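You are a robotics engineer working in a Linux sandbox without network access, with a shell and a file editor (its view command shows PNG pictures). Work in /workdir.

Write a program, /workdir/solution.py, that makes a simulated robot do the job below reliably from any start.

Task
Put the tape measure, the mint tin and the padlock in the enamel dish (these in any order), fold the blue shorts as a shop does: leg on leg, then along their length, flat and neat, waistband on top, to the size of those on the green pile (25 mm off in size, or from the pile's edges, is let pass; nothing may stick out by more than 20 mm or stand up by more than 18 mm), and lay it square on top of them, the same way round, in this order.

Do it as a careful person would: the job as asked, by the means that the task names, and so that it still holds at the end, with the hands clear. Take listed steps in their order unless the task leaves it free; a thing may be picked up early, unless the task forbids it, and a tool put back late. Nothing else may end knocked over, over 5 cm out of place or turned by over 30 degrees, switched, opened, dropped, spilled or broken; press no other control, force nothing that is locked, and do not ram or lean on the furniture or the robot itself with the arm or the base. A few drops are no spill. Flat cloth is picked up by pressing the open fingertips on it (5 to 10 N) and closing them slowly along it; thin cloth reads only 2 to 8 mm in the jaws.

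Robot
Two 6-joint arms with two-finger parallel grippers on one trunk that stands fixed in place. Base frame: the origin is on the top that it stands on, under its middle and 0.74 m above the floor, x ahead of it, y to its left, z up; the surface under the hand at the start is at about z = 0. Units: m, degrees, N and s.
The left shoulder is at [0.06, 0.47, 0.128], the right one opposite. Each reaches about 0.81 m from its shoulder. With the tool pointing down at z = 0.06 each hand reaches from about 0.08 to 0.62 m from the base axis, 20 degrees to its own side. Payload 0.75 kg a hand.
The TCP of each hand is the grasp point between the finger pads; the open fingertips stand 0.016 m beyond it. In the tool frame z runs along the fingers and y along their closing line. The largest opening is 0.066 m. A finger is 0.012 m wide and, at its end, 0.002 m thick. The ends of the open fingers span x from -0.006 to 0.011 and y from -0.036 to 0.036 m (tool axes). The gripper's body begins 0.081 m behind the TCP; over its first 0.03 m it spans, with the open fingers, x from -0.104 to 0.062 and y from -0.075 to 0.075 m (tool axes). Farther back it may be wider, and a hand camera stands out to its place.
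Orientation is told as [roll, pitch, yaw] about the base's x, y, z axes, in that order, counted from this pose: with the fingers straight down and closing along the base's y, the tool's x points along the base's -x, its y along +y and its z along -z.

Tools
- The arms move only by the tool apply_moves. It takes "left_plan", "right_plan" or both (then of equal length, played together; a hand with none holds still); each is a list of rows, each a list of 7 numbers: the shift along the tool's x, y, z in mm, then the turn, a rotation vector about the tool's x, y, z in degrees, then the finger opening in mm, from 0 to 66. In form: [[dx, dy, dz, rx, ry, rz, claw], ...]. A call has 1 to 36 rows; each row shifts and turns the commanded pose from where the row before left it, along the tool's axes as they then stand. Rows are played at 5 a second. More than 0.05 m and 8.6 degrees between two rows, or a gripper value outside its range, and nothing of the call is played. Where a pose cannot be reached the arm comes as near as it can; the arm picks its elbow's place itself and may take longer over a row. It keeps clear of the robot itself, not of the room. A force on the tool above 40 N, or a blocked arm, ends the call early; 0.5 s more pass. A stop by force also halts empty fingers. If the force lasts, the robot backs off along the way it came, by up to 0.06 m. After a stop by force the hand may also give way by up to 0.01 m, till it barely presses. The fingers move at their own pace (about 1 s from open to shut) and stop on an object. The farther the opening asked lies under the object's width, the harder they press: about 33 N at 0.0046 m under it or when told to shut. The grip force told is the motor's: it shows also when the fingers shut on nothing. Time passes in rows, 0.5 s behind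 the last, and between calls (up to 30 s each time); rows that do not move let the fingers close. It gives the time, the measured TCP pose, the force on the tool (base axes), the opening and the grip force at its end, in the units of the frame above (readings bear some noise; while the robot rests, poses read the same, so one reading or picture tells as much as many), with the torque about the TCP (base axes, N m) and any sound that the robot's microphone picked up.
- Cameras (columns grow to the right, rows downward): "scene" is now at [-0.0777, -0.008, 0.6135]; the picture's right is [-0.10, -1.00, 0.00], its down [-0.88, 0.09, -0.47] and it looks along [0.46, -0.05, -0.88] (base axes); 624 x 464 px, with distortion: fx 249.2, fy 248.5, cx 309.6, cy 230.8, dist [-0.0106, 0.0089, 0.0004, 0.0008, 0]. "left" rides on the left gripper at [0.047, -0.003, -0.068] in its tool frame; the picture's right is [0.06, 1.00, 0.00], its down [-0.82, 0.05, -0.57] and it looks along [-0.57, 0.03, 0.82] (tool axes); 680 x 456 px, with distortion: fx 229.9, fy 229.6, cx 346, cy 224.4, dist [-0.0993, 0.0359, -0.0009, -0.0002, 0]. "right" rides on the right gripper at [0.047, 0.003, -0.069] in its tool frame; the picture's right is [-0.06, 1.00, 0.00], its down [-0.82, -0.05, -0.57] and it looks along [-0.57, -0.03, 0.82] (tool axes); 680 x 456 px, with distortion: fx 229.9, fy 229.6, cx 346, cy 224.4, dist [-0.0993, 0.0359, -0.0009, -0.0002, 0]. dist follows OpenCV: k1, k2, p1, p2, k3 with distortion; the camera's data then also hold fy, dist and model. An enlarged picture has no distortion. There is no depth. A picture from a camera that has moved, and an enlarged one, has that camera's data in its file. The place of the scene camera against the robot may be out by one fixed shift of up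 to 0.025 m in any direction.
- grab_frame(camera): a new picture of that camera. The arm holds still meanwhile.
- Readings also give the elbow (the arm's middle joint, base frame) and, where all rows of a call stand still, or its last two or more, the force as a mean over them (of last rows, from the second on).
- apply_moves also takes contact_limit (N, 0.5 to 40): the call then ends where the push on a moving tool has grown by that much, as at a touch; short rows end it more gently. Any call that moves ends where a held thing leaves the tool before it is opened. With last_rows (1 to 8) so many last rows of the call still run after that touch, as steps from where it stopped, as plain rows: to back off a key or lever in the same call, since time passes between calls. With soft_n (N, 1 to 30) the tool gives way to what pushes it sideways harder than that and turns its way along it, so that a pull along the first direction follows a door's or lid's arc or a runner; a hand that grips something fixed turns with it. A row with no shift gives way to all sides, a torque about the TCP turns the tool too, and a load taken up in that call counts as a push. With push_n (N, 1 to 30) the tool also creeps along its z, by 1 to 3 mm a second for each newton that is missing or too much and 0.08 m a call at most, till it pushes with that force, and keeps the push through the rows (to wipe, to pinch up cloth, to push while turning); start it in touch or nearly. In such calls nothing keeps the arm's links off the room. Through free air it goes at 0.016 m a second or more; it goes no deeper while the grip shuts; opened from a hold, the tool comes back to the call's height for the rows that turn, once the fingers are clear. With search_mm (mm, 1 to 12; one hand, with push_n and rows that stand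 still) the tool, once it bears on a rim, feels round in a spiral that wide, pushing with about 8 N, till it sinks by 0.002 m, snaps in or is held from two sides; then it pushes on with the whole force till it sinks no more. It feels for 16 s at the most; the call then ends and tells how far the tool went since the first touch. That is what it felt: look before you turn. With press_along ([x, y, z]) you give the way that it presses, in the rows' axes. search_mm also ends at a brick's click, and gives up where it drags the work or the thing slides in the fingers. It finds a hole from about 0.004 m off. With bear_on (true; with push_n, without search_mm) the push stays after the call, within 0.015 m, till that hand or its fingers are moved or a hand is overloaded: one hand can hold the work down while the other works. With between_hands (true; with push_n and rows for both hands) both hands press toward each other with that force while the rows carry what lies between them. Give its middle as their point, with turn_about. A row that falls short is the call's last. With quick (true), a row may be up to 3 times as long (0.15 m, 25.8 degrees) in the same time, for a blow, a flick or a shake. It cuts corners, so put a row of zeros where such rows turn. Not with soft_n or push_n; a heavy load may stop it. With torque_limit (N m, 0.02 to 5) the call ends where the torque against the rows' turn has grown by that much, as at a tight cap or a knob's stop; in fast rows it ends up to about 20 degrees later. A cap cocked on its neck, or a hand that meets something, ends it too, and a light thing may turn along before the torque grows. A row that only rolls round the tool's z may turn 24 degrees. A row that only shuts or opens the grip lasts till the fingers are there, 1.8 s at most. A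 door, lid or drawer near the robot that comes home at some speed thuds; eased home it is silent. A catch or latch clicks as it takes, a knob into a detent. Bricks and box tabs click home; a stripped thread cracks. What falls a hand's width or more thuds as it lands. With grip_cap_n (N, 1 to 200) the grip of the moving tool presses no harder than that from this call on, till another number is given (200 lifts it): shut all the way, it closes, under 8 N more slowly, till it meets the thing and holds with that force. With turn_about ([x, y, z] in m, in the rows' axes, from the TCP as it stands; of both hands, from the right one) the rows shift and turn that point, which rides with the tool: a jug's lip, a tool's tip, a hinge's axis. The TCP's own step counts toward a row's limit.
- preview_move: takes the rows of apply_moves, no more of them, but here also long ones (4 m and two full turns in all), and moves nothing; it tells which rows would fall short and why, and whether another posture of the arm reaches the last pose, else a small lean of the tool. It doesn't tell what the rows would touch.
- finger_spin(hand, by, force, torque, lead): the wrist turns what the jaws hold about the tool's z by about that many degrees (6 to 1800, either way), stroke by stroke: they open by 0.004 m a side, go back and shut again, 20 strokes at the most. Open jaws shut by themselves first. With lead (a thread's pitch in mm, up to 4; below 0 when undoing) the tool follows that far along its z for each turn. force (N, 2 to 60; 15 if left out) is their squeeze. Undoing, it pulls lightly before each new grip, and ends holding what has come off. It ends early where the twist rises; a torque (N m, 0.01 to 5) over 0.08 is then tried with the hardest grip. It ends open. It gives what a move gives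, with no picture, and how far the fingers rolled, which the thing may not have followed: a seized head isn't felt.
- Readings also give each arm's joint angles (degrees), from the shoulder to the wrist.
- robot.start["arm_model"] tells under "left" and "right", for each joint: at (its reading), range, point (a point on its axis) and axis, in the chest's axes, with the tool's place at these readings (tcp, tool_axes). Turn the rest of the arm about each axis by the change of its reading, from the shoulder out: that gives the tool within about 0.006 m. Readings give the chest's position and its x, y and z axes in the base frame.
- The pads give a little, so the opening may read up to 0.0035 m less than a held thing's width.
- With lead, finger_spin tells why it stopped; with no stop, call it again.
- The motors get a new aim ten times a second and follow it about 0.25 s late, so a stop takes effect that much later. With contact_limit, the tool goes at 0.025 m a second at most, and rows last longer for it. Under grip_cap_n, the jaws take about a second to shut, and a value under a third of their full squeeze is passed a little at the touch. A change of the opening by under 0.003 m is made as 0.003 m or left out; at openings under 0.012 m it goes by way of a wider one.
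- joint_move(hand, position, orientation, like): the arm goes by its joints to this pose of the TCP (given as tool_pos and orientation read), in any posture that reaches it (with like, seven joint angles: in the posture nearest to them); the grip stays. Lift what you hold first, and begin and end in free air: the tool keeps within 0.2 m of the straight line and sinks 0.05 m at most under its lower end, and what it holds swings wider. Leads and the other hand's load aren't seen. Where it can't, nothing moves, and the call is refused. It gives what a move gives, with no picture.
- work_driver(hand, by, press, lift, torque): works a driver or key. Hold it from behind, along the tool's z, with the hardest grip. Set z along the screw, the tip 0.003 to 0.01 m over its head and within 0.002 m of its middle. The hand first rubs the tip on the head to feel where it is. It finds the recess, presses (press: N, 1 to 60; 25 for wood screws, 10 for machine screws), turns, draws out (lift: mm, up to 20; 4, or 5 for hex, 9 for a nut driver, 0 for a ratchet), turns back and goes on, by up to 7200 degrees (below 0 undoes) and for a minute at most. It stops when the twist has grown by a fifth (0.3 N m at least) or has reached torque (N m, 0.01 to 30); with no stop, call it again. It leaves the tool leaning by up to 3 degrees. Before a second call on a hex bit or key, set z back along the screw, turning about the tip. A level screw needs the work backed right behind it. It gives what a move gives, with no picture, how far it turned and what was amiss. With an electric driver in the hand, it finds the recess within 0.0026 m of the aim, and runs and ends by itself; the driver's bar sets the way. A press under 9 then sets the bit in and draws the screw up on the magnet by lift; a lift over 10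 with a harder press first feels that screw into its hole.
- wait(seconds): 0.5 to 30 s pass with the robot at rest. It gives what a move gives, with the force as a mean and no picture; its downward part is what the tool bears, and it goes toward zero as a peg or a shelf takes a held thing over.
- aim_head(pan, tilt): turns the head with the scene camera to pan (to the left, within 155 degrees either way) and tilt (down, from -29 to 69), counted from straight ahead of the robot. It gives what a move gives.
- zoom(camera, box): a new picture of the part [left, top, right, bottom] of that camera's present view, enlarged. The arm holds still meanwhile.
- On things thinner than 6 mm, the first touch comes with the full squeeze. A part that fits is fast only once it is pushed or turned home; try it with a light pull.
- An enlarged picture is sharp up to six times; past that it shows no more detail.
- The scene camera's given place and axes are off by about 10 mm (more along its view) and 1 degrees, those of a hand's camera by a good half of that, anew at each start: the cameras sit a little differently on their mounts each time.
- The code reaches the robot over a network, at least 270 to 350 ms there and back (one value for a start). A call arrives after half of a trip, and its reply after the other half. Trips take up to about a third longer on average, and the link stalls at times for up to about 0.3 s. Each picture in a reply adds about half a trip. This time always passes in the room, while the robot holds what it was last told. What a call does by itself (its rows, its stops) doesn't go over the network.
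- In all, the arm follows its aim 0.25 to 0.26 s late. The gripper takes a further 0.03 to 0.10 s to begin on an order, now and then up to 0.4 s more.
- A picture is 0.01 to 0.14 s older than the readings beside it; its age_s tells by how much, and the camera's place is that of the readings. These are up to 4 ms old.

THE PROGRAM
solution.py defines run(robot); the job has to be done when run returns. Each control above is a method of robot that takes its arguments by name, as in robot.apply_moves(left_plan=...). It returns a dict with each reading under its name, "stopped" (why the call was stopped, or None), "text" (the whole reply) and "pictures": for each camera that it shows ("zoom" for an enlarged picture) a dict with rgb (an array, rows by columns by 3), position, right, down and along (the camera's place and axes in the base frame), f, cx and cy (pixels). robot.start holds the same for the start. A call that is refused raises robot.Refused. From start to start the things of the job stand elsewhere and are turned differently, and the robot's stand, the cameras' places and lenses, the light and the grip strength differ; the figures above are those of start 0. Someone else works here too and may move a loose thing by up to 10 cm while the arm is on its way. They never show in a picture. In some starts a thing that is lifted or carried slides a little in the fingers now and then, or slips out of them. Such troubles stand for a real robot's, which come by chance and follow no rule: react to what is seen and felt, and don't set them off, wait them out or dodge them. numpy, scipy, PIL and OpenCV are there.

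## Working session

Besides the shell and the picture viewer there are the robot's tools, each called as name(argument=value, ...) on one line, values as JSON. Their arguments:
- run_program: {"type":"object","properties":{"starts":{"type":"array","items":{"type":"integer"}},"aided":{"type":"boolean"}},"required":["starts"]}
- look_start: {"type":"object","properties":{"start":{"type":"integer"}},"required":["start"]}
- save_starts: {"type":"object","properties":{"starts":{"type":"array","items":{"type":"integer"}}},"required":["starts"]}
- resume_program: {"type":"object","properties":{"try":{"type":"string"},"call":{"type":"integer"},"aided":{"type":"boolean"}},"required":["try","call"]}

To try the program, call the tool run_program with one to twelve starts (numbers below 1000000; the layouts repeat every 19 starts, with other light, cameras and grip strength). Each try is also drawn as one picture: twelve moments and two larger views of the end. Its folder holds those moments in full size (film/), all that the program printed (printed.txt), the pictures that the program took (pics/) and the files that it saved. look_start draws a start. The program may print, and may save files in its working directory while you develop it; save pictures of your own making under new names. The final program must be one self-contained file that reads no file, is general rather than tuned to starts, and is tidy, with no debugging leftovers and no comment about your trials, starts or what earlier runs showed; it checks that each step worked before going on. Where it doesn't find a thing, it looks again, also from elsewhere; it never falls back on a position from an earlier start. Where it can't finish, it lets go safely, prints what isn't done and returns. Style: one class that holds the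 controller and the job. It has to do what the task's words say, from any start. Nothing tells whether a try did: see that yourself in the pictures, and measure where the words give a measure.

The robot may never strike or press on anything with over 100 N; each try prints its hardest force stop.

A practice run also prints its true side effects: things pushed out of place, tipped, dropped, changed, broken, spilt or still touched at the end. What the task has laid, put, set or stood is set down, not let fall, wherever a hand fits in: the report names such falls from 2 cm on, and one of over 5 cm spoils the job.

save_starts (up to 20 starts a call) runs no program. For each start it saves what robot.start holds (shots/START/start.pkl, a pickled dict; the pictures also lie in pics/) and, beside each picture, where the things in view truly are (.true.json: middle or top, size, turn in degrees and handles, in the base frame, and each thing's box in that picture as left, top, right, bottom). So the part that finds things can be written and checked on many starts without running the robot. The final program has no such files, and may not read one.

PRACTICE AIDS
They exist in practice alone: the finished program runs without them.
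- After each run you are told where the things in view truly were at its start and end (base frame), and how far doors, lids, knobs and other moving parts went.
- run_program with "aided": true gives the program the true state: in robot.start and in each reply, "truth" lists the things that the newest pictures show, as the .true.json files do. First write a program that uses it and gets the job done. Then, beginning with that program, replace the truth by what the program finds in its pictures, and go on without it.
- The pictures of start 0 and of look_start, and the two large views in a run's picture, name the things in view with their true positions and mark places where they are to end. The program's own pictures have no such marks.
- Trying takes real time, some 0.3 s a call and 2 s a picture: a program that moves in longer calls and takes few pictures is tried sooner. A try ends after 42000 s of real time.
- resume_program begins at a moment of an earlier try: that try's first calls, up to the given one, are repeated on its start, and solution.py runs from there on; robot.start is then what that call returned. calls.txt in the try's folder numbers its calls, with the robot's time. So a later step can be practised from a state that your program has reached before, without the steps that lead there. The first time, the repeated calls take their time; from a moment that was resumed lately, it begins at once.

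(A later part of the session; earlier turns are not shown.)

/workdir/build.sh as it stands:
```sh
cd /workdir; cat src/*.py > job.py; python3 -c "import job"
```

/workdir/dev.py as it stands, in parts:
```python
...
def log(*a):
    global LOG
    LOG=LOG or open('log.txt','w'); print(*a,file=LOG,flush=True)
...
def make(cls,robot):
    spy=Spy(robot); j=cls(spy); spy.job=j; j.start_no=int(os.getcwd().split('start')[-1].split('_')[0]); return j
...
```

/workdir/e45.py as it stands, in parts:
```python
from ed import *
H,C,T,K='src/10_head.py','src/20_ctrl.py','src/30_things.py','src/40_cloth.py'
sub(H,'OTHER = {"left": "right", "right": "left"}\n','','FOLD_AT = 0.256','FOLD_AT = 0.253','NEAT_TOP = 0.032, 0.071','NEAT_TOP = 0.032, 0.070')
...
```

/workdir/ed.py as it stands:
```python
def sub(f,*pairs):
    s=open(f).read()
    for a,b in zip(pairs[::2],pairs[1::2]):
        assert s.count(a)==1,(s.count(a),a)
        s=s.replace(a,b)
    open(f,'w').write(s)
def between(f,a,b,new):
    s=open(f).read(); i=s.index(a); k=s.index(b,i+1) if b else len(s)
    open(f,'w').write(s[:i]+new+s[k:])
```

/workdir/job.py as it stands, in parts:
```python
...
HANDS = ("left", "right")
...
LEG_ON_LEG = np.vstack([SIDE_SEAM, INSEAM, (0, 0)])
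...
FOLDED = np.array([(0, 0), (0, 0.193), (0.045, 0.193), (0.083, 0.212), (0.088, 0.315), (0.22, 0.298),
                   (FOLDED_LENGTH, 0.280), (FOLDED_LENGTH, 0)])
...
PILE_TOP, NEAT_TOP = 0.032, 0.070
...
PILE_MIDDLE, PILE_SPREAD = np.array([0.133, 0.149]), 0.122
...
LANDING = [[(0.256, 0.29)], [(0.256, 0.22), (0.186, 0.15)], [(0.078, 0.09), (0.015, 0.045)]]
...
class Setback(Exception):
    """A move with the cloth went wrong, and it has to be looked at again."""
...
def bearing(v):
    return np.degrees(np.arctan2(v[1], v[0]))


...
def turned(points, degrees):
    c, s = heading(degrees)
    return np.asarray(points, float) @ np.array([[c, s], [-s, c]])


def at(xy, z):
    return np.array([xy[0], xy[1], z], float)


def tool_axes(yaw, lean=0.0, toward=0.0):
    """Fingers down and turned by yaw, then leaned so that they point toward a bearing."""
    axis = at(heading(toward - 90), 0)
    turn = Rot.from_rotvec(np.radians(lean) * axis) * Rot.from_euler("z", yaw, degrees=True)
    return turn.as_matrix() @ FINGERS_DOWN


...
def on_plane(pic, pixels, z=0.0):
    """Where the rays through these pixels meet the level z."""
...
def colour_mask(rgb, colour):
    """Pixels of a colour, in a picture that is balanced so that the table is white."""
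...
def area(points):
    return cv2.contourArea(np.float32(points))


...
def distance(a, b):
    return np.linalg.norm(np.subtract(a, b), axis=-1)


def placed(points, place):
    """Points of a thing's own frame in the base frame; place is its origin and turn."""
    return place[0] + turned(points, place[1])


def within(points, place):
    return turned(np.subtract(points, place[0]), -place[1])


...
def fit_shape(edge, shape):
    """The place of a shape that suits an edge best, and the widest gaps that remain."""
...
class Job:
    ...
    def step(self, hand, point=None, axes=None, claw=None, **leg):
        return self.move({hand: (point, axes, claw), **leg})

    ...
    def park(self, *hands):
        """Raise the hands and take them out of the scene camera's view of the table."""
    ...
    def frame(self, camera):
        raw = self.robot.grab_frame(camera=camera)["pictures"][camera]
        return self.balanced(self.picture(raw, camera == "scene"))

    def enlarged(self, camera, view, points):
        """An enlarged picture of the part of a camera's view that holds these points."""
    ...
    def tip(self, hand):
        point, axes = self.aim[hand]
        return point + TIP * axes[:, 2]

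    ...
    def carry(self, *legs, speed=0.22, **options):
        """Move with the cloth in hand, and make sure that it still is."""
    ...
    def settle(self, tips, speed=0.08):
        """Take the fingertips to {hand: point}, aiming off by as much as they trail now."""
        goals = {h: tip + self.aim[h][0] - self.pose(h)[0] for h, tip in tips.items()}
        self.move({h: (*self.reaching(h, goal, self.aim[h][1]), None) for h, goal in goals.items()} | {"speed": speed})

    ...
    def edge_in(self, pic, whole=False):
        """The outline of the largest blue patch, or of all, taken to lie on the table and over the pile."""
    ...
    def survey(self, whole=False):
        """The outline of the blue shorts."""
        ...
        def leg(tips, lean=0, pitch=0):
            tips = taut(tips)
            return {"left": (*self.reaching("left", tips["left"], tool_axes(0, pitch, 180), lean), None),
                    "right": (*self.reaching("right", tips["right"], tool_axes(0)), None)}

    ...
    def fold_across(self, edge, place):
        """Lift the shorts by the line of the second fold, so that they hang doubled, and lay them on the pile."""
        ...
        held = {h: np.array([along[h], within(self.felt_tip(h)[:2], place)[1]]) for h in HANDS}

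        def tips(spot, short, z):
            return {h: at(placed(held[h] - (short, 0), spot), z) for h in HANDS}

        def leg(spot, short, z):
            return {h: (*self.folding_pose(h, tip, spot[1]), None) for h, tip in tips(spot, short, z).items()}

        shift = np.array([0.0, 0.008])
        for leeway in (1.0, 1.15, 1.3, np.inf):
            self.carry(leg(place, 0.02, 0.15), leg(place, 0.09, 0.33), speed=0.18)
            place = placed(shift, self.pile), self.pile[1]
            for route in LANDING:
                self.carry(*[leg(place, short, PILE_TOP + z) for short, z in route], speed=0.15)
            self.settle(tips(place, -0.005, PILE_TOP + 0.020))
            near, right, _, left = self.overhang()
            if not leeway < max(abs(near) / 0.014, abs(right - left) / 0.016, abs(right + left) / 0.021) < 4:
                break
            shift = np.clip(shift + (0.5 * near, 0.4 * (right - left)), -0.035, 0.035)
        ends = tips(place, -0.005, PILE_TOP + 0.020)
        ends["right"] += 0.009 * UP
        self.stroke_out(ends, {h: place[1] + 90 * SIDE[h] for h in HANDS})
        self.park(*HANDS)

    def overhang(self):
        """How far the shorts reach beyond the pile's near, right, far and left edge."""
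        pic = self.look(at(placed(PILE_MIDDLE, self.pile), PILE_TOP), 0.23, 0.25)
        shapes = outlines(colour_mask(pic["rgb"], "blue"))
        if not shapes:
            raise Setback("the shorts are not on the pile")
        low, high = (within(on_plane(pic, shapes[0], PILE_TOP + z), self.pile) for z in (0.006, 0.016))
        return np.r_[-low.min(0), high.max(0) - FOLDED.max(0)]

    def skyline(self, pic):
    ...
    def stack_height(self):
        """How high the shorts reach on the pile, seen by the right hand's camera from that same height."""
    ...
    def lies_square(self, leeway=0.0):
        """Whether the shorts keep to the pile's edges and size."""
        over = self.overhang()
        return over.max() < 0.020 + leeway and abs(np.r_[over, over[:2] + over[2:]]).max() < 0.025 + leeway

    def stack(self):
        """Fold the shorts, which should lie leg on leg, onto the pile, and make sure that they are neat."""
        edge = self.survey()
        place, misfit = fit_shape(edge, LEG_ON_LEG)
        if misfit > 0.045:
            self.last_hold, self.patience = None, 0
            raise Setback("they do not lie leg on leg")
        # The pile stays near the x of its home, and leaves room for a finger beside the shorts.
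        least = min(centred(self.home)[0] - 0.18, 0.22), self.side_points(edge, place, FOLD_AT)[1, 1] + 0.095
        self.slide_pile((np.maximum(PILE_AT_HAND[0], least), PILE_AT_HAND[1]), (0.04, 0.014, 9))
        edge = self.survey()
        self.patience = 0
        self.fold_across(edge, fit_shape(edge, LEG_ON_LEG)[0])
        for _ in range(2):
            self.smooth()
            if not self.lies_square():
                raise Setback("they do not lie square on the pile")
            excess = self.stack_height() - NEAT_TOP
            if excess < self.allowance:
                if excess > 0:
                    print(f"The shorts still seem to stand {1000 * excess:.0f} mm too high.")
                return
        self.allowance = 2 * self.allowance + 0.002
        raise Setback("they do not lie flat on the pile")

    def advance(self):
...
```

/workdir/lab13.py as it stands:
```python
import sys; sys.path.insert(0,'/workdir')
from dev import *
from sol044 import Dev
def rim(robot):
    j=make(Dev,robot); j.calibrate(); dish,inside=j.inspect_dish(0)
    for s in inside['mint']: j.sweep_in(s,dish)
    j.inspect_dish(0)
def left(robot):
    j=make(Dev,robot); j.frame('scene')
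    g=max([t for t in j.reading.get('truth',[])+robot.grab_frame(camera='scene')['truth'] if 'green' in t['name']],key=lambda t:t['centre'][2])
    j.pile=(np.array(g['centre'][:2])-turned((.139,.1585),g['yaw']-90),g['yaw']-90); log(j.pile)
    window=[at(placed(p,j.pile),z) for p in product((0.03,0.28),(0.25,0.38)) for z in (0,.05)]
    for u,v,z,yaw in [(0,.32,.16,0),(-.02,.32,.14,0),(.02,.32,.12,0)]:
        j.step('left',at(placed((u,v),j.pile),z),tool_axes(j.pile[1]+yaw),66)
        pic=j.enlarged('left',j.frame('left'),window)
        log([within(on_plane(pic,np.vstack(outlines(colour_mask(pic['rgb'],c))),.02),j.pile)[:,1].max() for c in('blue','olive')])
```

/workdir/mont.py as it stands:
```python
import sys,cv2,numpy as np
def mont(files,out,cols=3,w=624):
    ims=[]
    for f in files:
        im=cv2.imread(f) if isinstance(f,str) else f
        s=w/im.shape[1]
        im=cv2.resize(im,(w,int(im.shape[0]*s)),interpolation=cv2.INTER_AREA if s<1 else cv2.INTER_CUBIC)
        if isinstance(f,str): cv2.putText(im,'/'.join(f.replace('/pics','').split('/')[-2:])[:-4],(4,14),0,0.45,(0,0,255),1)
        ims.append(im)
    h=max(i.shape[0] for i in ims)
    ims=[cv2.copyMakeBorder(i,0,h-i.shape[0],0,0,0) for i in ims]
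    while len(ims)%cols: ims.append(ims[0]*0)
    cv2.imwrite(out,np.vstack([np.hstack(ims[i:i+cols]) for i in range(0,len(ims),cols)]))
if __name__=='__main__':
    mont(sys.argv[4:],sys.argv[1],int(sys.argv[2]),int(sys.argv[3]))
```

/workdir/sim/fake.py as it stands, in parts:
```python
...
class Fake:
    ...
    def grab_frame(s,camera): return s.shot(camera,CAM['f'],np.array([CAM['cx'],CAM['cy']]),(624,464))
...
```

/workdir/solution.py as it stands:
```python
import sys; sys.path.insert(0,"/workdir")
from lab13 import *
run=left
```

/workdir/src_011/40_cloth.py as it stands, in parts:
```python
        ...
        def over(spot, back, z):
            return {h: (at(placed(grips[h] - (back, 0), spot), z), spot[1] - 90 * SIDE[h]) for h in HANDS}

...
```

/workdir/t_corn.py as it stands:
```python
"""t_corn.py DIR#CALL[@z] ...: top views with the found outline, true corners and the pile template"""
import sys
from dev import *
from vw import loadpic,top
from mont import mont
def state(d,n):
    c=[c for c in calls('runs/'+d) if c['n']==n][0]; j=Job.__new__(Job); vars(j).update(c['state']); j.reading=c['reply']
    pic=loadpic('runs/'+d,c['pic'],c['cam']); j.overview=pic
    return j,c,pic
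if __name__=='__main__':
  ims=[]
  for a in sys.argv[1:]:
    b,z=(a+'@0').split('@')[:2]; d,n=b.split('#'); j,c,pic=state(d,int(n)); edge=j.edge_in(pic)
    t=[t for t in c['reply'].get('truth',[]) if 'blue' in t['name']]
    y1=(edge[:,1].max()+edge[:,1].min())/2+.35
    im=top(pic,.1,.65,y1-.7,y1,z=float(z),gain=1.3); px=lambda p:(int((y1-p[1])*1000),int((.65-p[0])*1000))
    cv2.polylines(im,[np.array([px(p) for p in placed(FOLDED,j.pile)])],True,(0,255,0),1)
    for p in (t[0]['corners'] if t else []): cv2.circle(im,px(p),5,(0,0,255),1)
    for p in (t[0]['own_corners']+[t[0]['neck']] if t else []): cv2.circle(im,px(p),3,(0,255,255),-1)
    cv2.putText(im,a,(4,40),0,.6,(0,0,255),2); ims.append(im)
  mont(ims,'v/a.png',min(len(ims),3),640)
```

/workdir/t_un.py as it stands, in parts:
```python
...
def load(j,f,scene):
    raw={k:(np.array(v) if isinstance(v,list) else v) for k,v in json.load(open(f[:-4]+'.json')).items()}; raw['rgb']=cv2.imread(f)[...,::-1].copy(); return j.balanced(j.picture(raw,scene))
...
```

View /workdir/v/a.png

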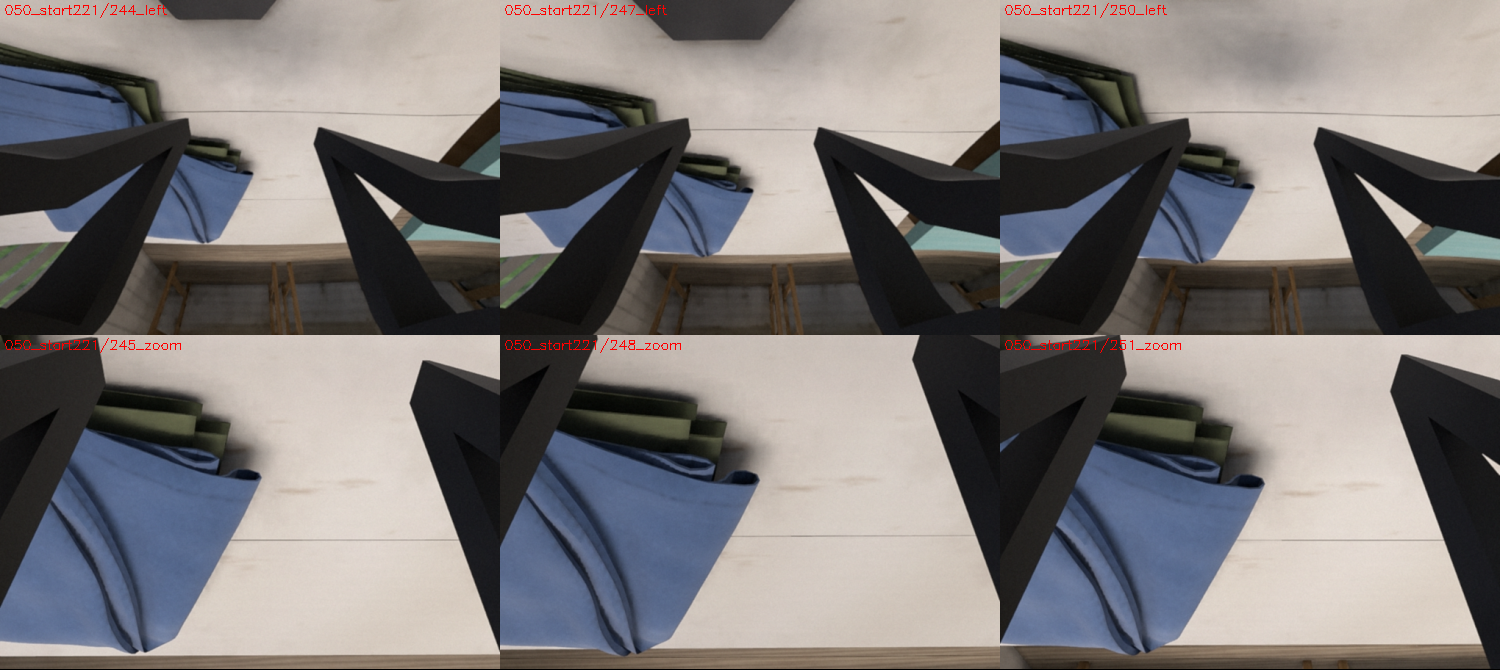

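```bash
cd /workdir && cat > e47.py <<'E'
from ed import *
f='src/40_cloth.py'
between(f,'        shift = np.array([0.0, 0.008])','        ends = tips(place, -0.005','''        shift, turn = np.array([0.0, 0.005]), 0.0
        for leeway in (1.0, 1.15, 1.3, np.inf):
            self.carry(leg(place, 0.02, 0.15), leg(place, 0.09, 0.33), speed=0.18)
            place = placed(shift + PILE_MIDDLE - turned(PILE_MIDDLE, turn), self.pile), self.pile[1] + turn
            for route in LANDING:
                self.carry(*[leg(place, short, PILE_TOP + z) for short, z in route], speed=0.15)
            self.settle(tips(place, -0.005, PILE_TOP + 0.020))
            (near, right, _, left), skew = self.overhang()
            aside = right - left - 0.005
            fault = max(abs(near) / 0.014, abs(aside) / 0.016, abs(right + left) / 0.021,
                        (abs(skew) - min(right, 0)) / 0.022)
            if not leeway < fault < 4:
                break
            shift = np.clip(shift + (0.5 * near, 0.4 * aside), -0.035, 0.035)
            turn = np.clip(turn - 150 * skew, -6, 6)
''')
sub(f,'''        """How far the shorts reach beyond the pile's near, right, far and left edge."""
''','''        """How far the shorts reach beyond the pile's near, right, far and left edge, and how askew they lie.

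        The skew is how much farther left their right edge lies at the fold than at the waist.
        """
''','''        return np.r_[-low.min(0), high.max(0) - FOLDED.max(0)]
''','''        waist, fold = (low[abs(low[:, 0] - along) < 0.02, 1].min(initial=0.2) for along in (0.045, 0.215))
        return np.r_[-low.min(0), high.max(0) - FOLDED.max(0)], fold - waist

    def hem_overhang(self):
        """How far the hems reach beyond the pile's left corner, behind which the scene camera cannot see."""
        self.step("left", at(placed((0.01, 0.32), self.pile), 0.16), tool_axes(self.pile[1]), 66)
        window = [at(placed(point, self.pile), z) for point in product((0.03, 0.28), (0.25, 0.38)) for z in (0, 0.05)]
        pic = self.enlarged("left", self.frame("left"), window)
        self.park("left")
        reach = []
        for colour in ("blue", "olive"):
            points = within(on_plane(pic, np.argwhere(colour_mask(pic["rgb"], colour))[:, ::-1], 0.02), self.pile)
            reach.append(points[distance(points, (0.13, 0.30)) < 0.10, 1].max(initial=0))
        return reach[0] - reach[1] if all(reach) else self.overhang()[0][3]
''','''        over = self.overhang()
        return over.max() < 0.020 + leeway and abs(np.r_[over, over[:2] + over[2:]]).max() < 0.025 + leeway
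''','''        over, skew = self.overhang()
        gaps = np.r_[over, over[:2] + over[2:], abs(skew) - min(over[1], 0)]
        return over.max() < 0.020 + leeway and abs(gaps).max() < 0.025 + leeway
''','''            excess = self.stack_height() - NEAT_TOP
            if excess < self.allowance:
                if excess > 0:
                    print(f"The shorts still seem to stand {1000 * excess:.0f} mm too high.")
                return
        self.allowance = 2 * self.allowance + 0.002
        raise Setback("they do not lie flat on the pile")
''','''            hems = self.hem_overhang()
            excess = max(self.stack_height() - NEAT_TOP, hems - 0.018, -0.024 - hems)
            if excess < self.allowance:
                if excess > 0:
                    print(f"The shorts still seem to be {1000 * excess:.0f} mm out of true on the pile.")
                return
        self.allowance = 2 * self.allowance + 0.002
        raise Setback("they do not lie neatly on the pile")
''')
E
python3 e47.py; sh build.sh; awk 'length>120' job.py
cat >> lab13.py <<'E'
def chk(robot):
    j=make(Job,robot); j.overview=j.frame('scene')
    g=max([t for t in robot.grab_frame(camera='scene')['truth'] if 'green' in t['name']],key=lambda t:t['centre'][2])
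    j.pile=(np.array(g['centre'][:2])-turned((.139,.1585),g['yaw']-90),g['yaw']-90)
    print(j.overhang(),j.lies_square(),j.hem_overhang())
E
sed -i 's/run=left/run=chk/' solution.py; ls sim
```

```text
cam.json
cloth.py
e1.py
e2.py
e3.py
f1.py
f2.py
fake.py
g1.py
g2.py
heaps
jit.py
lab.py
p1.py
p2.py
p3.py
p4.py
p5.py
packet.npy
s2_0.npy
s2_1.npy
s2_2.npy
s2_3.npy
s3_0.npy
s3_1.npy
s3_2.npy
s3_3.npy
s4_0.npy
s4_1.npy
s4_2.npy
s4_3.npy
s6_0.npy
s6_1.npy
s6_2.npy
s6_3.npy
smoke.py
t1.py
t2.py
t3.py
t4.py
t5.py
t6.py
t7.py
t8.py
u1.py
```

resume_program(try="045_start221", call=200, aided=true)

```text
start 221: the program ran to its end; ended at 393 s after 9 calls; force stops 0; side effects: line pairs was pushed out of place; picture: runs/051_start221/film.png
truly, at the start (base frame, m): tape measure middle [0.527, -0.387, 0.01], turned 129.0 degrees; pocket dish top [0.334, -0.347, 0.004], turned -180.0 degrees; mint tin middle [0.544, -0.277, 0.009], turned 85.0 degrees; padlock middle [0.386, -0.177, 0.008], turned 41.0 degrees; blue shorts middle [0.279, 0.11, 0.029], its own corners (two of the hem, then the upper outer ends) [[0.351, 0.048, 0.008], [0.362, 0.165, 0.001], [0.205, 0.131, 0.002], [0.307, 0.015, 0.005]], the middle of its top edge [0.201, 0.025, 0.002], 20% lying open; enamel dish middle [0.334, -0.347, 0.013], turned -180.0 degrees
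truly, at the end (base frame, m): tape measure middle [0.362, -0.315, 0.014], turned 91.0 degrees; pocket dish top [0.334, -0.349, 0.004], turned -180.0 degrees; mint tin middle [0.336, -0.39, 0.013], turned 1.0 degrees; padlock middle [0.31, -0.321, 0.012], turned 0.0 degrees; blue shorts middle [0.362, 0.306, 0.042], its own corners (two of the hem, then the upper outer ends) [[0.32, 0.47, 0.033], [0.348, 0.505, 0.016], [0.224, 0.343, 0.037], [0.233, 0.37, 0.05]], the middle of its top edge [0.199, 0.195, 0.047], 31% lying open; enamel dish middle [0.334, -0.349, 0.013], turned -180.0 degrees; folded green shorts middle [0.35, 0.327, 0.024], turned 83.0 degrees; folded green shorts middle [0.358, 0.326, 0.008], turned 80.0 degrees
(array([ 0.0061, -0.0252,  0.0113,  0.0343]), 0.0056640254620580616) False 0.02013538322814623
```

```bash
cd /workdir && export OMP_NUM_THREADS=1; cat sim/smoke.py | head -40; python3 - <<'E'
# dry run of the landing loop with a stub robot
from job import *
import pickle
from dev import calls
from t_corn import state
import re
L=open('runs/044_start208/log.txt').read()
n=int(re.findall(r'#(\d+) survey[^\n]*\n  area[^\n]*\n== strip',L)[-1]); j,c,pic=state('044_start208',n); edge=j.edge_in(pic)
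class R:
    Refused=KeyError
    def apply_moves(s,**k): return j.reading|{'stopped':None,'text':''}
    def joint_move(s,**k): return j.reading|{'stopped':None,'text':''}
j.robot=R(); j.pose=lambda h:j.aim[h]; j.width=lambda h:.004
seq=iter([(np.array([0,-.01,0,.004]),-.02),(np.array([0,-.005,0,0.]),-.019),(np.array([0,0,0,-.005]),0.)])
def oh(): print('tips',[j.tip(h).round(3) for h in HANDS],bearing(j.tip('left')-j.tip('right'))-90-j.pile[1]); return next(seq)
j.overhang=oh
j.fold_across(edge,fit_shape(edge,LEG_ON_LEG)[0])
E
```

```text
"""dev: run the dev solution's cloth part on the local model to catch crashes"""
import os,sys; os.makedirs('/tmp/s_start39',exist_ok=True); os.chdir('/tmp/s_start39')
sys.path.insert(0,'/workdir/sim')
from fake import *
import solution as S, time, traceback
r=Fake(1,1); r.heap(1); r.n=0; r.t0=time.time(); r.truth={'blue shorts':{}}
j=r.job(S.Dev); j.light=1; j.flat=j.stage=j.pulls=j.rounds=0; j.k=int(sys.argv[1]) if sys.argv[1:] else 0
for n in range(6):
    if n==2: r.c.flat((.125,.135),0); r.c.x[:,2]+=.036; r.idle(1)
    try:
        if j.advance(): print('done'); break
    except Setback as e: print(e); j.let_go()
    except S.Stop as e: print('stop',e); break
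    r.snap(str(n),.2)
print(r.t,r.notes); mont(r.film,'/workdir/v/a.png',3,360)
tips [array([0.467, 0.371, 0.052]), array([0.41 , 0.167, 0.052])] -3.2406241219701126
tips [array([0.462, 0.372, 0.052]), array([0.416, 0.164, 0.052])] -0.2406241219700842
```

```bash
cd /workdir && sh build.sh && cp job.py solution.py && rm -rf src_052 && cp -r src src_052 && python3 -m pyflakes solution.py 2>&1 | head
```

```text
python3.13: No module named pyflakes
```

run_program(starts=[223,224,225,226,227,228,229,230,231,232,233,234])

```text
start 223: the program ran to its end; ended at 436 s after 240 calls; force stops 0; side effects: none; picture: runs/052_start223/film.png
truly, at the start (base frame, m): tape measure middle [0.496, -0.394, 0.01], turned 89.0 degrees; pocket dish top [0.26, -0.31, 0.004], turned 90.0 degrees; mint tin middle [0.413, -0.193, 0.009], turned 94.0 degrees; padlock middle [0.419, -0.361, 0.008], turned 104.0 degrees; blue shorts middle [0.225, 0.079, 0.029], its own corners (two of the hem, then the upper outer ends) [[0.305, 0.028, 0.008], [0.298, 0.145, 0.001], [0.148, 0.088, 0.002], [0.267, -0.011, 0.005]], the middle of its top edge [0.16, -0.017, 0.002], 20% lying open; enamel dish middle [0.26, -0.31, 0.013], turned 90.0 degrees
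truly, at the end (base frame, m): tape measure middle [0.237, -0.288, 0.014], turned -180.0 degrees; pocket dish top [0.263, -0.311, 0.004], turned 90.0 degrees; mint tin middle [0.304, -0.311, 0.013], turned 88.0 degrees; padlock middle [0.235, -0.339, 0.012], turned 91.0 degrees; blue shorts middle [0.366, 0.513, 0.042], its own corners (two of the hem, then the upper outer ends) [[0.325, 0.663, 0.033], [0.3, 0.692, 0.043], [0.217, 0.562, 0.04], [0.224, 0.555, 0.064]], the middle of its top edge [0.22, 0.383, 0.04], 30% lying open; folded green shorts middle [0.354, 0.543, 0.024], turned 90.0 degrees; folded green shorts middle [0.359, 0.55, 0.008], turned 91.0 degrees; enamel dish middle [0.263, -0.311, 0.013], turned 90.0 degrees

start 224: the program ran to its end; ended at 355 s after 195 calls; force stops 0; side effects: none; picture: runs/052_start224/film.png
truly, at the start (base frame, m): tape measure middle [0.462, -0.444, 0.01], turned -65.0 degrees; pocket dish top [0.31, -0.31, 0.004], turned 90.0 degrees; mint tin middle [0.593, -0.2, 0.009], turned 30.0 degrees; padlock middle [0.44, -0.085, 0.008], turned -83.0 degrees; blue shorts middle [0.324, 0.136, 0.029], its own corners (two of the hem, then the upper outer ends) [[0.406, 0.088, 0.008], [0.395, 0.205, 0.001], [0.247, 0.142, 0.002], [0.369, 0.048, 0.005]], the middle of its top edge [0.263, 0.038, 0.002], 20% lying open; enamel dish middle [0.31, -0.31, 0.013], turned 90.0 degrees; folded green shorts middle [0.334, 0.439, 0.024], turned 102.0 degrees
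truly, at the end (base frame, m): tape measure middle [0.286, -0.288, 0.014], turned -2.0 degrees; pocket dish top [0.311, -0.31, 0.004], turned 90.0 degrees; mint tin middle [0.353, -0.319, 0.013], turned 91.0 degrees; padlock middle [0.284, -0.338, 0.012], turned 92.0 degrees; blue shorts middle [0.356, 0.418, 0.043], its own corners (two of the hem, then the upper outer ends) [[0.271, 0.552, 0.034], [0.249, 0.57, 0.033], [0.201, 0.438, 0.042], [0.207, 0.427, 0.06]], the middle of its top edge [0.238, 0.275, 0.034], 30% lying open; folded green shorts middle [0.34, 0.435, 0.024], turned 103.0 degrees; folded green shorts middle [0.345, 0.435, 0.008], turned 102.0 degrees; enamel dish middle [0.311, -0.31, 0.013], turned 90.0 degrees

start 225: the program ran to its end; ended at 397 s after 224 calls; force stops 0; side effects: none; picture: runs/052_start225/film.png
truly, at the start (base frame, m): tape measure middle [0.518, -0.327, 0.01], turned 97.0 degrees; pocket dish top [0.26, -0.31, 0.004], turned 90.0 degrees; mint tin middle [0.334, -0.116, 0.009], turned 34.0 degrees; padlock middle [0.406, -0.401, 0.008], turned 139.0 degrees; blue shorts middle [0.282, 0.111, 0.029], its own corners (two of the hem, then the upper outer ends) [[0.35, 0.045, 0.008], [0.368, 0.161, 0.001], [0.209, 0.136, 0.002], [0.304, 0.015, 0.005]], the middle of its top edge [0.199, 0.031, 0.002], 20% lying open; enamel dish middle [0.26, -0.31, 0.013], turned 90.0 degrees
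truly, at the end (base frame, m): tape measure middle [0.227, -0.284, 0.014], turned 174.0 degrees; pocket dish top [0.26, -0.311, 0.004], turned 90.0 degrees; mint tin middle [0.301, -0.31, 0.013], turned 84.0 degrees; padlock middle [0.229, -0.334, 0.012], turned 84.0 degrees; blue shorts middle [0.358, 0.495, 0.041], its own corners (two of the hem, then the upper outer ends) [[0.292, 0.646, 0.034], [0.342, 0.697, 0.045], [0.227, 0.584, 0.044], [0.221, 0.546, 0.054]], the middle of its top edge [0.196, 0.405, 0.036], 32% lying open; folded green shorts middle [0.364, 0.526, 0.024], turned 81.0 degrees; folded green shorts middle [0.367, 0.525, 0.008], turned 79.0 degrees; enamel dish middle [0.26, -0.311, 0.013], turned 90.0 degrees

start 226: the program ran to its end; ended at 1639 s after 789 calls; force stops 0; side effects: none; picture: runs/052_start226/film.png
truly, at the start (base frame, m): tape measure middle [0.579, -0.341, 0.01], turned 109.0 degrees; pocket dish top [0.31, -0.36, 0.004], turned 90.0 degrees; mint tin middle [0.445, -0.302, 0.009], turned 28.0 degrees; padlock middle [0.578, -0.243, 0.008], turned -159.0 degrees; blue shorts middle [0.386, 0.064, 0.029], its own corners (two of the hem, then the upper outer ends) [[0.452, -0.005, 0.008], [0.474, 0.11, 0.001], [0.315, 0.092, 0.002], [0.404, -0.033, 0.005]], the middle of its top edge [0.3, -0.013, 0.002], 20% lying open; folded green shorts middle [0.331, 0.466, 0.024], turned 101.0 degrees; folded green shorts middle [0.334, 0.473, 0.008], turned 98.0 degrees; enamel dish middle [0.31, -0.36, 0.013], turned 90.0 degrees
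truly, at the end (base frame, m): tape measure middle [0.282, -0.334, 0.014], turned 178.0 degrees; pocket dish top [0.31, -0.361, 0.004], turned 90.0 degrees; mint tin middle [0.354, -0.363, 0.013], turned 89.0 degrees; padlock middle [0.277, -0.387, 0.012], turned 89.0 degrees; blue shorts middle [0.378, 0.445, 0.043], its own corners (two of the hem, then the upper outer ends) [[0.294, 0.619, 0.04], [0.288, 0.591, 0.043], [0.227, 0.449, 0.041], [0.232, 0.44, 0.051]], the middle of its top edge [0.265, 0.278, 0.042], 31% lying open; folded green shorts middle [0.359, 0.469, 0.024], turned 102.0 degrees; enamel dish middle [0.31, -0.361, 0.013], turned 90.0 degrees; folded green shorts middle [0.367, 0.47, 0.008], turned 101.0 degrees; clay flower pot middle [-0.11, 0.62, 0.05], turned 90.0 degrees
Looking at the shorts again: they do not lie neatly on the pile.
Looking at the shorts again: they do not lie leg on leg.
Looking at the shorts again: the fingers caught too little cloth.
Looking at the shorts again: they do not lie square on the pile.
Looking at the shorts again: they do not lie leg on leg.

start 227: the program ran to its end; ended at 397 s after 217 calls; force stops 0; side effects: none; picture: runs/052_start227/film.png
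truly, at the start (base frame, m): tape measure middle [0.589, -0.346, 0.01], turned 68.0 degrees; pocket dish top [0.31, -0.36, 0.004], turned 90.0 degrees; mint tin middle [0.475, -0.236, 0.009], turned 104.0 degrees; padlock middle [0.589, -0.203, 0.008], turned 75.0 degrees; blue shorts middle [0.289, 0.009, 0.029], its own corners (two of the hem, then the upper outer ends) [[0.356, -0.059, 0.008], [0.376, 0.057, 0.001], [0.217, 0.036, 0.002], [0.309, -0.088, 0.005]], the middle of its top edge [0.204, -0.07, 0.002], 20% lying open; folded green shorts middle [0.328, 0.453, 0.024], turned 103.0 degrees; folded green shorts middle [0.33, 0.459, 0.008], turned 100.0 degrees; enamel dish middle [0.31, -0.36, 0.013], turned 90.0 degrees
truly, at the end (base frame, m): tape measure middle [0.285, -0.34, 0.014], turned 176.0 degrees; pocket dish top [0.315, -0.363, 0.004], turned 90.0 degrees; mint tin middle [0.353, -0.358, 0.013], turned 87.0 degrees; padlock middle [0.282, -0.389, 0.012], turned 89.0 degrees; blue shorts middle [0.342, 0.424, 0.042], its own corners (two of the hem, then the upper outer ends) [[0.263, 0.588, 0.033], [0.257, 0.589, 0.054], [0.192, 0.468, 0.037], [0.205, 0.469, 0.056]], the middle of its top edge [0.209, 0.279, 0.04], 30% lying open; folded green shorts middle [0.329, 0.454, 0.024], turned 96.0 degrees; enamel dish middle [0.315, -0.363, 0.013], turned 90.0 degrees; folded green shorts middle [0.333, 0.455, 0.008], turned 97.0 degrees

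start 228: the program ran to its end; ended at 470 s after 250 calls; force stops 0; side effects: none; picture: runs/052_start228/film.png
truly, at the start (base frame, m): tape measure middle [0.599, -0.27, 0.01], turned 73.0 degrees; pocket dish top [0.31, -0.36, 0.004], turned 90.0 degrees; mint tin middle [0.535, -0.19, 0.009], turned -136.0 degrees; padlock middle [0.454, -0.405, 0.008], turned -123.0 degrees; blue shorts middle [0.348, 0.095, 0.029], its own corners (two of the hem, then the upper outer ends) [[0.425, 0.04, 0.008], [0.425, 0.157, 0.001], [0.272, 0.11, 0.002], [0.384, 0.003, 0.005]], the middle of its top edge [0.278, 0.004, 0.002], 20% lying open; folded green shorts middle [0.416, 0.495, 0.024], turned 107.0 degrees; folded green shorts middle [0.422, 0.498, 0.008], turned 105.0 degrees; enamel dish middle [0.31, -0.36, 0.013], turned 90.0 degrees
truly, at the end (base frame, m): tape measure middle [0.282, -0.34, 0.014], turned -180.0 degrees; pocket dish top [0.312, -0.36, 0.004], turned 90.0 degrees; mint tin middle [0.351, -0.365, 0.013], turned -87.0 degrees; padlock middle [0.283, -0.386, 0.012], turned 93.0 degrees; blue shorts middle [0.419, 0.469, 0.042], its own corners (two of the hem, then the upper outer ends) [[0.311, 0.616, 0.035], [0.296, 0.589, 0.046], [0.264, 0.465, 0.039], [0.267, 0.49, 0.051]], the middle of its top edge [0.312, 0.306, 0.048], 31% lying open; enamel dish middle [0.312, -0.36, 0.013], turned 90.0 degrees; folded green shorts middle [0.401, 0.487, 0.024], turned 108.0 degrees; folded green shorts middle [0.41, 0.484, 0.008], turned 107.0 degrees

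start 229: the program ran to its end; ended at 435 s after 241 calls; force stops 0; side effects: none; picture: runs/052_start229/film.png
truly, at the start (base frame, m): tape measure middle [0.492, -0.327, 0.01], turned -167.0 degrees; pocket dish top [0.327, -0.295, 0.004], turned -171.0 degrees; mint tin middle [0.533, -0.205, 0.009], turned 61.0 degrees; padlock middle [0.35, -0.138, 0.008], turned -84.0 degrees; blue shorts middle [0.358, 0.049, 0.029], its own corners (two of the hem, then the upper outer ends) [[0.432, -0.01, 0.008], [0.439, 0.107, 0.001], [0.283, 0.068, 0.002], [0.389, -0.045, 0.005]], the middle of its top edge [0.283, -0.038, 0.002], 20% lying open; enamel dish middle [0.327, -0.295, 0.013], turned -171.0 degrees
truly, at the end (base frame, m): tape measure middle [0.344, -0.261, 0.014], turned -174.0 degrees; pocket dish top [0.326, -0.295, 0.004], turned -171.0 degrees; mint tin middle [0.333, -0.337, 0.013], turned 6.0 degrees; padlock middle [0.297, -0.264, 0.012], turned 4.0 degrees; blue shorts middle [0.352, 0.436, 0.043], its own corners (two of the hem, then the upper outer ends) [[0.263, 0.578, 0.033], [0.264, 0.594, 0.045], [0.193, 0.427, 0.053], [0.202, 0.458, 0.051]], the middle of its top edge [0.235, 0.274, 0.054], 31% lying open; folded green shorts middle [0.332, 0.451, 0.024], turned 103.0 degrees; folded green shorts middle [0.334, 0.452, 0.008], turned 102.0 degrees; enamel dish middle [0.326, -0.295, 0.013], turned -171.0 degrees

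start 230: the program ran to its end; ended at 414 s after 224 calls; force stops 0; side effects: none; picture: runs/052_start230/film.png
truly, at the start (base frame, m): tape measure middle [0.42, -0.392, 0.01], turned 71.0 degrees; pocket dish top [0.26, -0.31, 0.004], turned 90.0 degrees; mint tin middle [0.351, -0.167, 0.009], turned -123.0 degrees; padlock middle [0.514, -0.423, 0.008], turned -154.0 degrees; blue shorts middle [0.354, 0.137, 0.029], its own corners (two of the hem, then the upper outer ends) [[0.384, 0.046, 0.008], [0.453, 0.141, 0.001], [0.301, 0.193, 0.002], [0.329, 0.041, 0.005]], the middle of its top edge [0.243, 0.104, 0.002], 20% lying open; folded green shorts middle [0.366, 0.449, 0.024], turned 101.0 degrees; folded green shorts middle [0.368, 0.456, 0.008], turned 99.0 degrees; enamel dish middle [0.26, -0.31, 0.013], turned 90.0 degrees
truly, at the end (base frame, m): tape measure middle [0.241, -0.283, 0.014], turned -178.0 degrees; pocket dish top [0.264, -0.31, 0.004], turned 90.0 degrees; mint tin middle [0.307, -0.316, 0.013], turned -84.0 degrees; padlock middle [0.236, -0.342, 0.012], turned 99.0 degrees; blue shorts middle [0.388, 0.431, 0.042], its own corners (two of the hem, then the upper outer ends) [[0.309, 0.601, 0.032], [0.32, 0.6, 0.054], [0.241, 0.469, 0.043], [0.247, 0.484, 0.044]], the middle of its top edge [0.25, 0.301, 0.052], 30% lying open; folded green shorts middle [0.375, 0.455, 0.024], turned 95.0 degrees; folded green shorts middle [0.376, 0.46, 0.008], turned 95.0 degrees; enamel dish middle [0.264, -0.31, 0.013], turned 90.0 degrees

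start 231: the program ran to its end; ended at 361 s after 212 calls; force stops 0; side effects: none; picture: runs/052_start231/film.png
truly, at the start (base frame, m): tape measure middle [0.331, -0.19, 0.01], turned 76.0 degrees; pocket dish top [0.26, -0.31, 0.004], turned 90.0 degrees; mint tin middle [0.512, -0.233, 0.009], turned -101.0 degrees; padlock middle [0.427, -0.399, 0.008], turned 100.0 degrees; blue shorts middle [0.367, 0.13, 0.029], its own corners (two of the hem, then the upper outer ends) [[0.441, 0.072, 0.008], [0.447, 0.189, 0.001], [0.292, 0.148, 0.002], [0.399, 0.037, 0.005]], the middle of its top edge [0.293, 0.042, 0.002], 20% lying open; folded green shorts middle [0.343, 0.541, 0.024], turned 102.0 degrees; enamel dish middle [0.26, -0.31, 0.013], turned 90.0 degrees; folded green shorts middle [0.345, 0.547, 0.008], turned 99.0 degrees
truly, at the end (base frame, m): tape measure middle [0.234, -0.285, 0.014], turned 89.0 degrees; pocket dish top [0.262, -0.311, 0.004], turned 90.0 degrees; mint tin middle [0.301, -0.313, 0.013], turned -94.0 degrees; padlock middle [0.233, -0.338, 0.012], turned 88.0 degrees; blue shorts middle [0.364, 0.514, 0.043], its own corners (two of the hem, then the upper outer ends) [[0.272, 0.661, 0.033], [0.26, 0.665, 0.059], [0.224, 0.537, 0.04], [0.215, 0.537, 0.058]], the middle of its top edge [0.248, 0.366, 0.037], 29% lying open; folded green shorts middle [0.346, 0.534, 0.024], turned 98.0 degrees; folded green shorts middle [0.35, 0.535, 0.008], turned 98.0 degrees; enamel dish middle [0.262, -0.311, 0.013], turned 90.0 degrees

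start 232: the program ran to its end; ended at 343 s after 200 calls; force stops 0; side effects: none; picture: runs/052_start232/film.png
truly, at the start (base frame, m): tape measure middle [0.58, -0.204, 0.01], turned -61.0 degrees; pocket dish top [0.31, -0.31, 0.004], turned 90.0 degrees; mint tin middle [0.331, -0.151, 0.009], turned -139.0 degrees; padlock middle [0.42, -0.421, 0.008], turned 83.0 degrees; blue shorts middle [0.412, 0.06, 0.029], its own corners (two of the hem, then the upper outer ends) [[0.494, 0.012, 0.008], [0.483, 0.129, 0.001], [0.335, 0.066, 0.002], [0.457, -0.028, 0.005]], the middle of its top edge [0.351, -0.038, 0.002], 20% lying open; folded green shorts middle [0.396, 0.553, 0.024], turned 77.0 degrees; folded green shorts middle [0.399, 0.554, 0.008], turned 75.0 degrees; enamel dish middle [0.31, -0.31, 0.013], turned 90.0 degrees
truly, at the end (base frame, m): tape measure middle [0.279, -0.296, 0.014], turned -1.0 degrees; pocket dish top [0.307, -0.312, 0.004], turned 91.0 degrees; mint tin middle [0.351, -0.312, 0.013], turned -89.0 degrees; padlock middle [0.277, -0.338, 0.012], turned 88.0 degrees; blue shorts middle [0.403, 0.528, 0.042], its own corners (two of the hem, then the upper outer ends) [[0.378, 0.706, 0.034], [0.36, 0.702, 0.039], [0.288, 0.608, 0.041], [0.284, 0.618, 0.057]], the middle of its top edge [0.234, 0.445, 0.037], 29% lying open; folded green shorts middle [0.4, 0.551, 0.024], turned 77.0 degrees; folded green shorts middle [0.403, 0.547, 0.008], turned 76.0 degrees; enamel dish middle [0.307, -0.312, 0.013], turned 91.0 degrees

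start 233: the program ran to its end; ended at 398 s after 220 calls; force stops 0; side effects: none; picture: runs/052_start233/film.png
truly, at the start (base frame, m): tape measure middle [0.393, -0.428, 0.01], turned -7.0 degrees; pocket dish top [0.26, -0.31, 0.004], turned 90.0 degrees; mint tin middle [0.418, -0.257, 0.009], turned 69.0 degrees; padlock middle [0.484, -0.143, 0.008], turned 164.0 degrees; blue shorts middle [0.337, 0.089, 0.029], its own corners (two of the hem, then the upper outer ends) [[0.418, 0.038, 0.008], [0.41, 0.155, 0.001], [0.26, 0.098, 0.002], [0.379, -0.001, 0.005]], the middle of its top edge [0.273, -0.007, 0.002], 20% lying open; enamel dish middle [0.26, -0.31, 0.013], turned 90.0 degrees; folded green shorts middle [0.335, 0.604, 0.024], turned 98.0 degrees; folded green shorts middle [0.34, 0.613, 0.008], turned 95.0 degrees
truly, at the end (base frame, m): tape measure middle [0.228, -0.282, 0.014], turned 88.0 degrees; pocket dish top [0.26, -0.31, 0.004], turned 90.0 degrees; mint tin middle [0.299, -0.309, 0.013], turned 88.0 degrees; padlock middle [0.23, -0.334, 0.012], turned 88.0 degrees; blue shorts middle [0.363, 0.58, 0.042], its own corners (two of the hem, then the upper outer ends) [[0.286, 0.737, 0.033], [0.28, 0.753, 0.045], [0.21, 0.608, 0.047], [0.218, 0.636, 0.044]], the middle of its top edge [0.217, 0.445, 0.049], 31% lying open; folded green shorts middle [0.344, 0.6, 0.024], turned 93.0 degrees; folded green shorts middle [0.348, 0.607, 0.008], turned 92.0 degrees; enamel dish middle [0.26, -0.31, 0.013], turned 90.0 degrees

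start 234: the program ran to its end; ended at 537 s after 287 calls; force stops 0; side effects: none; picture: runs/052_start234/film.png
truly, at the start (base frame, m): tape measure middle [0.448, -0.416, 0.01], turned 154.0 degrees; pocket dish top [0.31, -0.36, 0.004], turned 90.0 degrees; mint tin middle [0.556, -0.415, 0.009], turned 147.0 degrees; padlock middle [0.522, -0.324, 0.008], turned 76.0 degrees; blue shorts middle [0.378, 0.015, 0.029], its own corners (two of the hem, then the upper outer ends) [[0.411, -0.075, 0.008], [0.477, 0.022, 0.001], [0.324, 0.069, 0.002], [0.357, -0.082, 0.005]], the middle of its top edge [0.269, -0.022, 0.002], 20% lying open; folded green shorts middle [0.372, 0.485, 0.024], turned 97.0 degrees; folded green shorts middle [0.377, 0.495, 0.008], turned 94.0 degrees; enamel dish middle [0.31, -0.36, 0.013], turned 90.0 degrees
truly, at the end (base frame, m): tape measure middle [0.282, -0.344, 0.014], turned -94.0 degrees; pocket dish top [0.311, -0.362, 0.004], turned 90.0 degrees; mint tin middle [0.354, -0.368, 0.013], turned -94.0 degrees; padlock middle [0.279, -0.388, 0.012], turned 85.0 degrees; blue shorts middle [0.379, 0.462, 0.042], its own corners (two of the hem, then the upper outer ends) [[0.325, 0.632, 0.034], [0.307, 0.615, 0.039], [0.23, 0.516, 0.017], [0.224, 0.472, 0.047]], the middle of its top edge [0.247, 0.33, 0.026], 31% lying open; enamel dish middle [0.311, -0.362, 0.013], turned 90.0 degrees; folded green shorts middle [0.387, 0.479, 0.024], turned 94.0 degrees; folded green shorts middle [0.384, 0.48, 0.008], turned 94.0 degrees; clay flower pot middle [-0.11, 0.62, 0.05], turned 90.0 degrees
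Looking at the shorts again: the cloth slipped.
```

```bash
cd /workdir; cp solution.py solution_052.py
cat > ends052.txt <<'E'
223 .325 .663 .033 .3 .692 .043 .217 .562 .04 .224 .555 .064 .22 .383 .04 .354 .543 90
224 .271 .552 .034 .249 .57 .033 .201 .438 .042 .207 .427 .06 .238 .275 .034 .34 .435 103
225 .292 .646 .034 .342 .697 .045 .227 .584 .044 .221 .546 .054 .196 .405 .036 .364 .526 81
226 .294 .619 .04 .288 .591 .043 .227 .449 .041 .232 .44 .051 .265 .278 .042 .359 .469 102
227 .263 .588 .033 .257 .589 .054 .192 .468 .037 .205 .469 .056 .209 .279 .04 .329 .454 96
228 .311 .616 .035 .296 .589 .046 .264 .465 .039 .267 .49 .051 .312 .306 .048 .401 .487 108
229 .263 .578 .033 .264 .594 .045 .193 .427 .053 .202 .458 .051 .235 .274 .054 .332 .451 103
230 .309 .601 .032 .32 .6 .054 .241 .469 .043 .247 .484 .044 .25 .301 .052 .375 .455 95
231 .272 .661 .033 .26 .665 .059 .224 .537 .04 .215 .537 .058 .248 .366 .037 .346 .534 98
232 .378 .706 .034 .36 .702 .039 .288 .608 .041 .284 .618 .057 .234 .445 .037 .4 .551 77
233 .286 .737 .033 .28 .753 .045 .21 .608 .047 .218 .636 .044 .217 .445 .049 .344 .6 93
234 .325 .632 .034 .307 .615 .039 .23 .516 .017 .224 .472 .047 .247 .33 .026 .387 .479 94
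E
export OMP_NUM_THREADS=1; python3 t_un.py 052; cp v/a.png v/side.png; python3 - <<'E'
import json
L=json.load(open('/workdir/layouts.json')); print(type(L), str(L)[:600])
E
```

```text
223 hems [[110, 278], [85, 307]] waist [[2, 178], [9, 170]] neck [5, -2] z [33, 43, 40, 64, 40] side view ~0.0582 u 0.07
224 hems [[98, 288], [81, 311]] waist [[4, 193], [8, 181]] neck [4, 26] z [34, 33, 42, 60, 34] side view ~0.0560 u 0.24
225 hems [[49, 266], [91, 324]] waist [[-5, 194], [-5, 156]] neck [-8, 13] z [34, 45, 44, 54, 36] side view ~0.0578 u 0.07
226 hems [[107, 319], [95, 293]] waist [[6, 166], [9, 157]] neck [7, -9] z [40, 43, 41, 51, 42] side view ~0.0565 u 0.12
227 hems [[87, 299], [82, 300]] waist [[4, 187], [17, 186]] neck [1, -3] z [33, 54, 37, 56, 40] side view ~0.0570 u 0.14
228 hems [[93, 309], [71, 288]] waist [[2, 180], [12, 203]] neck [-2, 14] z [35, 46, 39, 51, 48] side view ~0.0585 u 0.14
229 hems [[100, 298], [105, 313]] waist [[-2, 166], [14, 195]] neck [5, 8] z [33, 45, 53, 51, 54] side view ~0.0584 u 0.13
230 hems [[86, 310], [97, 308]] waist [[7, 184], [14, 199]] neck [1, 16] z [32, 54, 43, 44, 52] side view ~0.0540 u 0.25
231 hems [[83, 295], [72, 300]] waist [[19, 178], [10, 180]] neck [19, 6] z [33, 59, 40, 58, 37] side view ~0.0568 u 0.11
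232 hems [[83, 305], [66, 297]] waist [[17, 189], [11, 198]] neck [1, 18] z [34, 39, 41, 57, 37] side view ~0.0585 u 0.19
233 hems [[88, 298], [83, 315]] waist [[6, 174], [15, 201]] neck [4, 10] z [33, 45, 47, 44, 49] side view ~0.0564 u 0.17
234 hems [[88, 315], [69, 300]] waist [[-15, 206], [-24, 163]] neck [-11, 20] z [34, 39, 17, 47, 26] side view ~0.0567 u 0.16
<class 'dict'> {'0': {'pile': [0.416, 0.495, 17.0], 'dish': [0.31, -0.36, 90.0], 'heap': [0.348, 0.095], 'far': None}, '1': {'pile': [0.35, 0.453, 18.0], 'dish': [0.327, -0.295, -171.0], 'heap': [0.358, 0.049], 'far': 0.604}, '2': {'pile': [0.366, 0.449, 11.0], 'dish': [0.26, -0.31, 90.0], 'heap': [0.354, 0.136], 'far': 0.602}, '3': {'pile': [0.343, 0.541, 12.0], 'dish': [0.26, -0.31, 90.0], 'heap': [0.367, 0.13], 'far': None}, '4': {'pile': [0.396, 0.553, -13.0], 'dish': [0.31, -0.31, 90.0], 'heap': [0.412, 0.06], 'far': 0.652}, '5': {'pile': [0.335, 0.604, 8.0], 'dish': [0.26, -0.31, 90.0], 'heap': [0.337,
```

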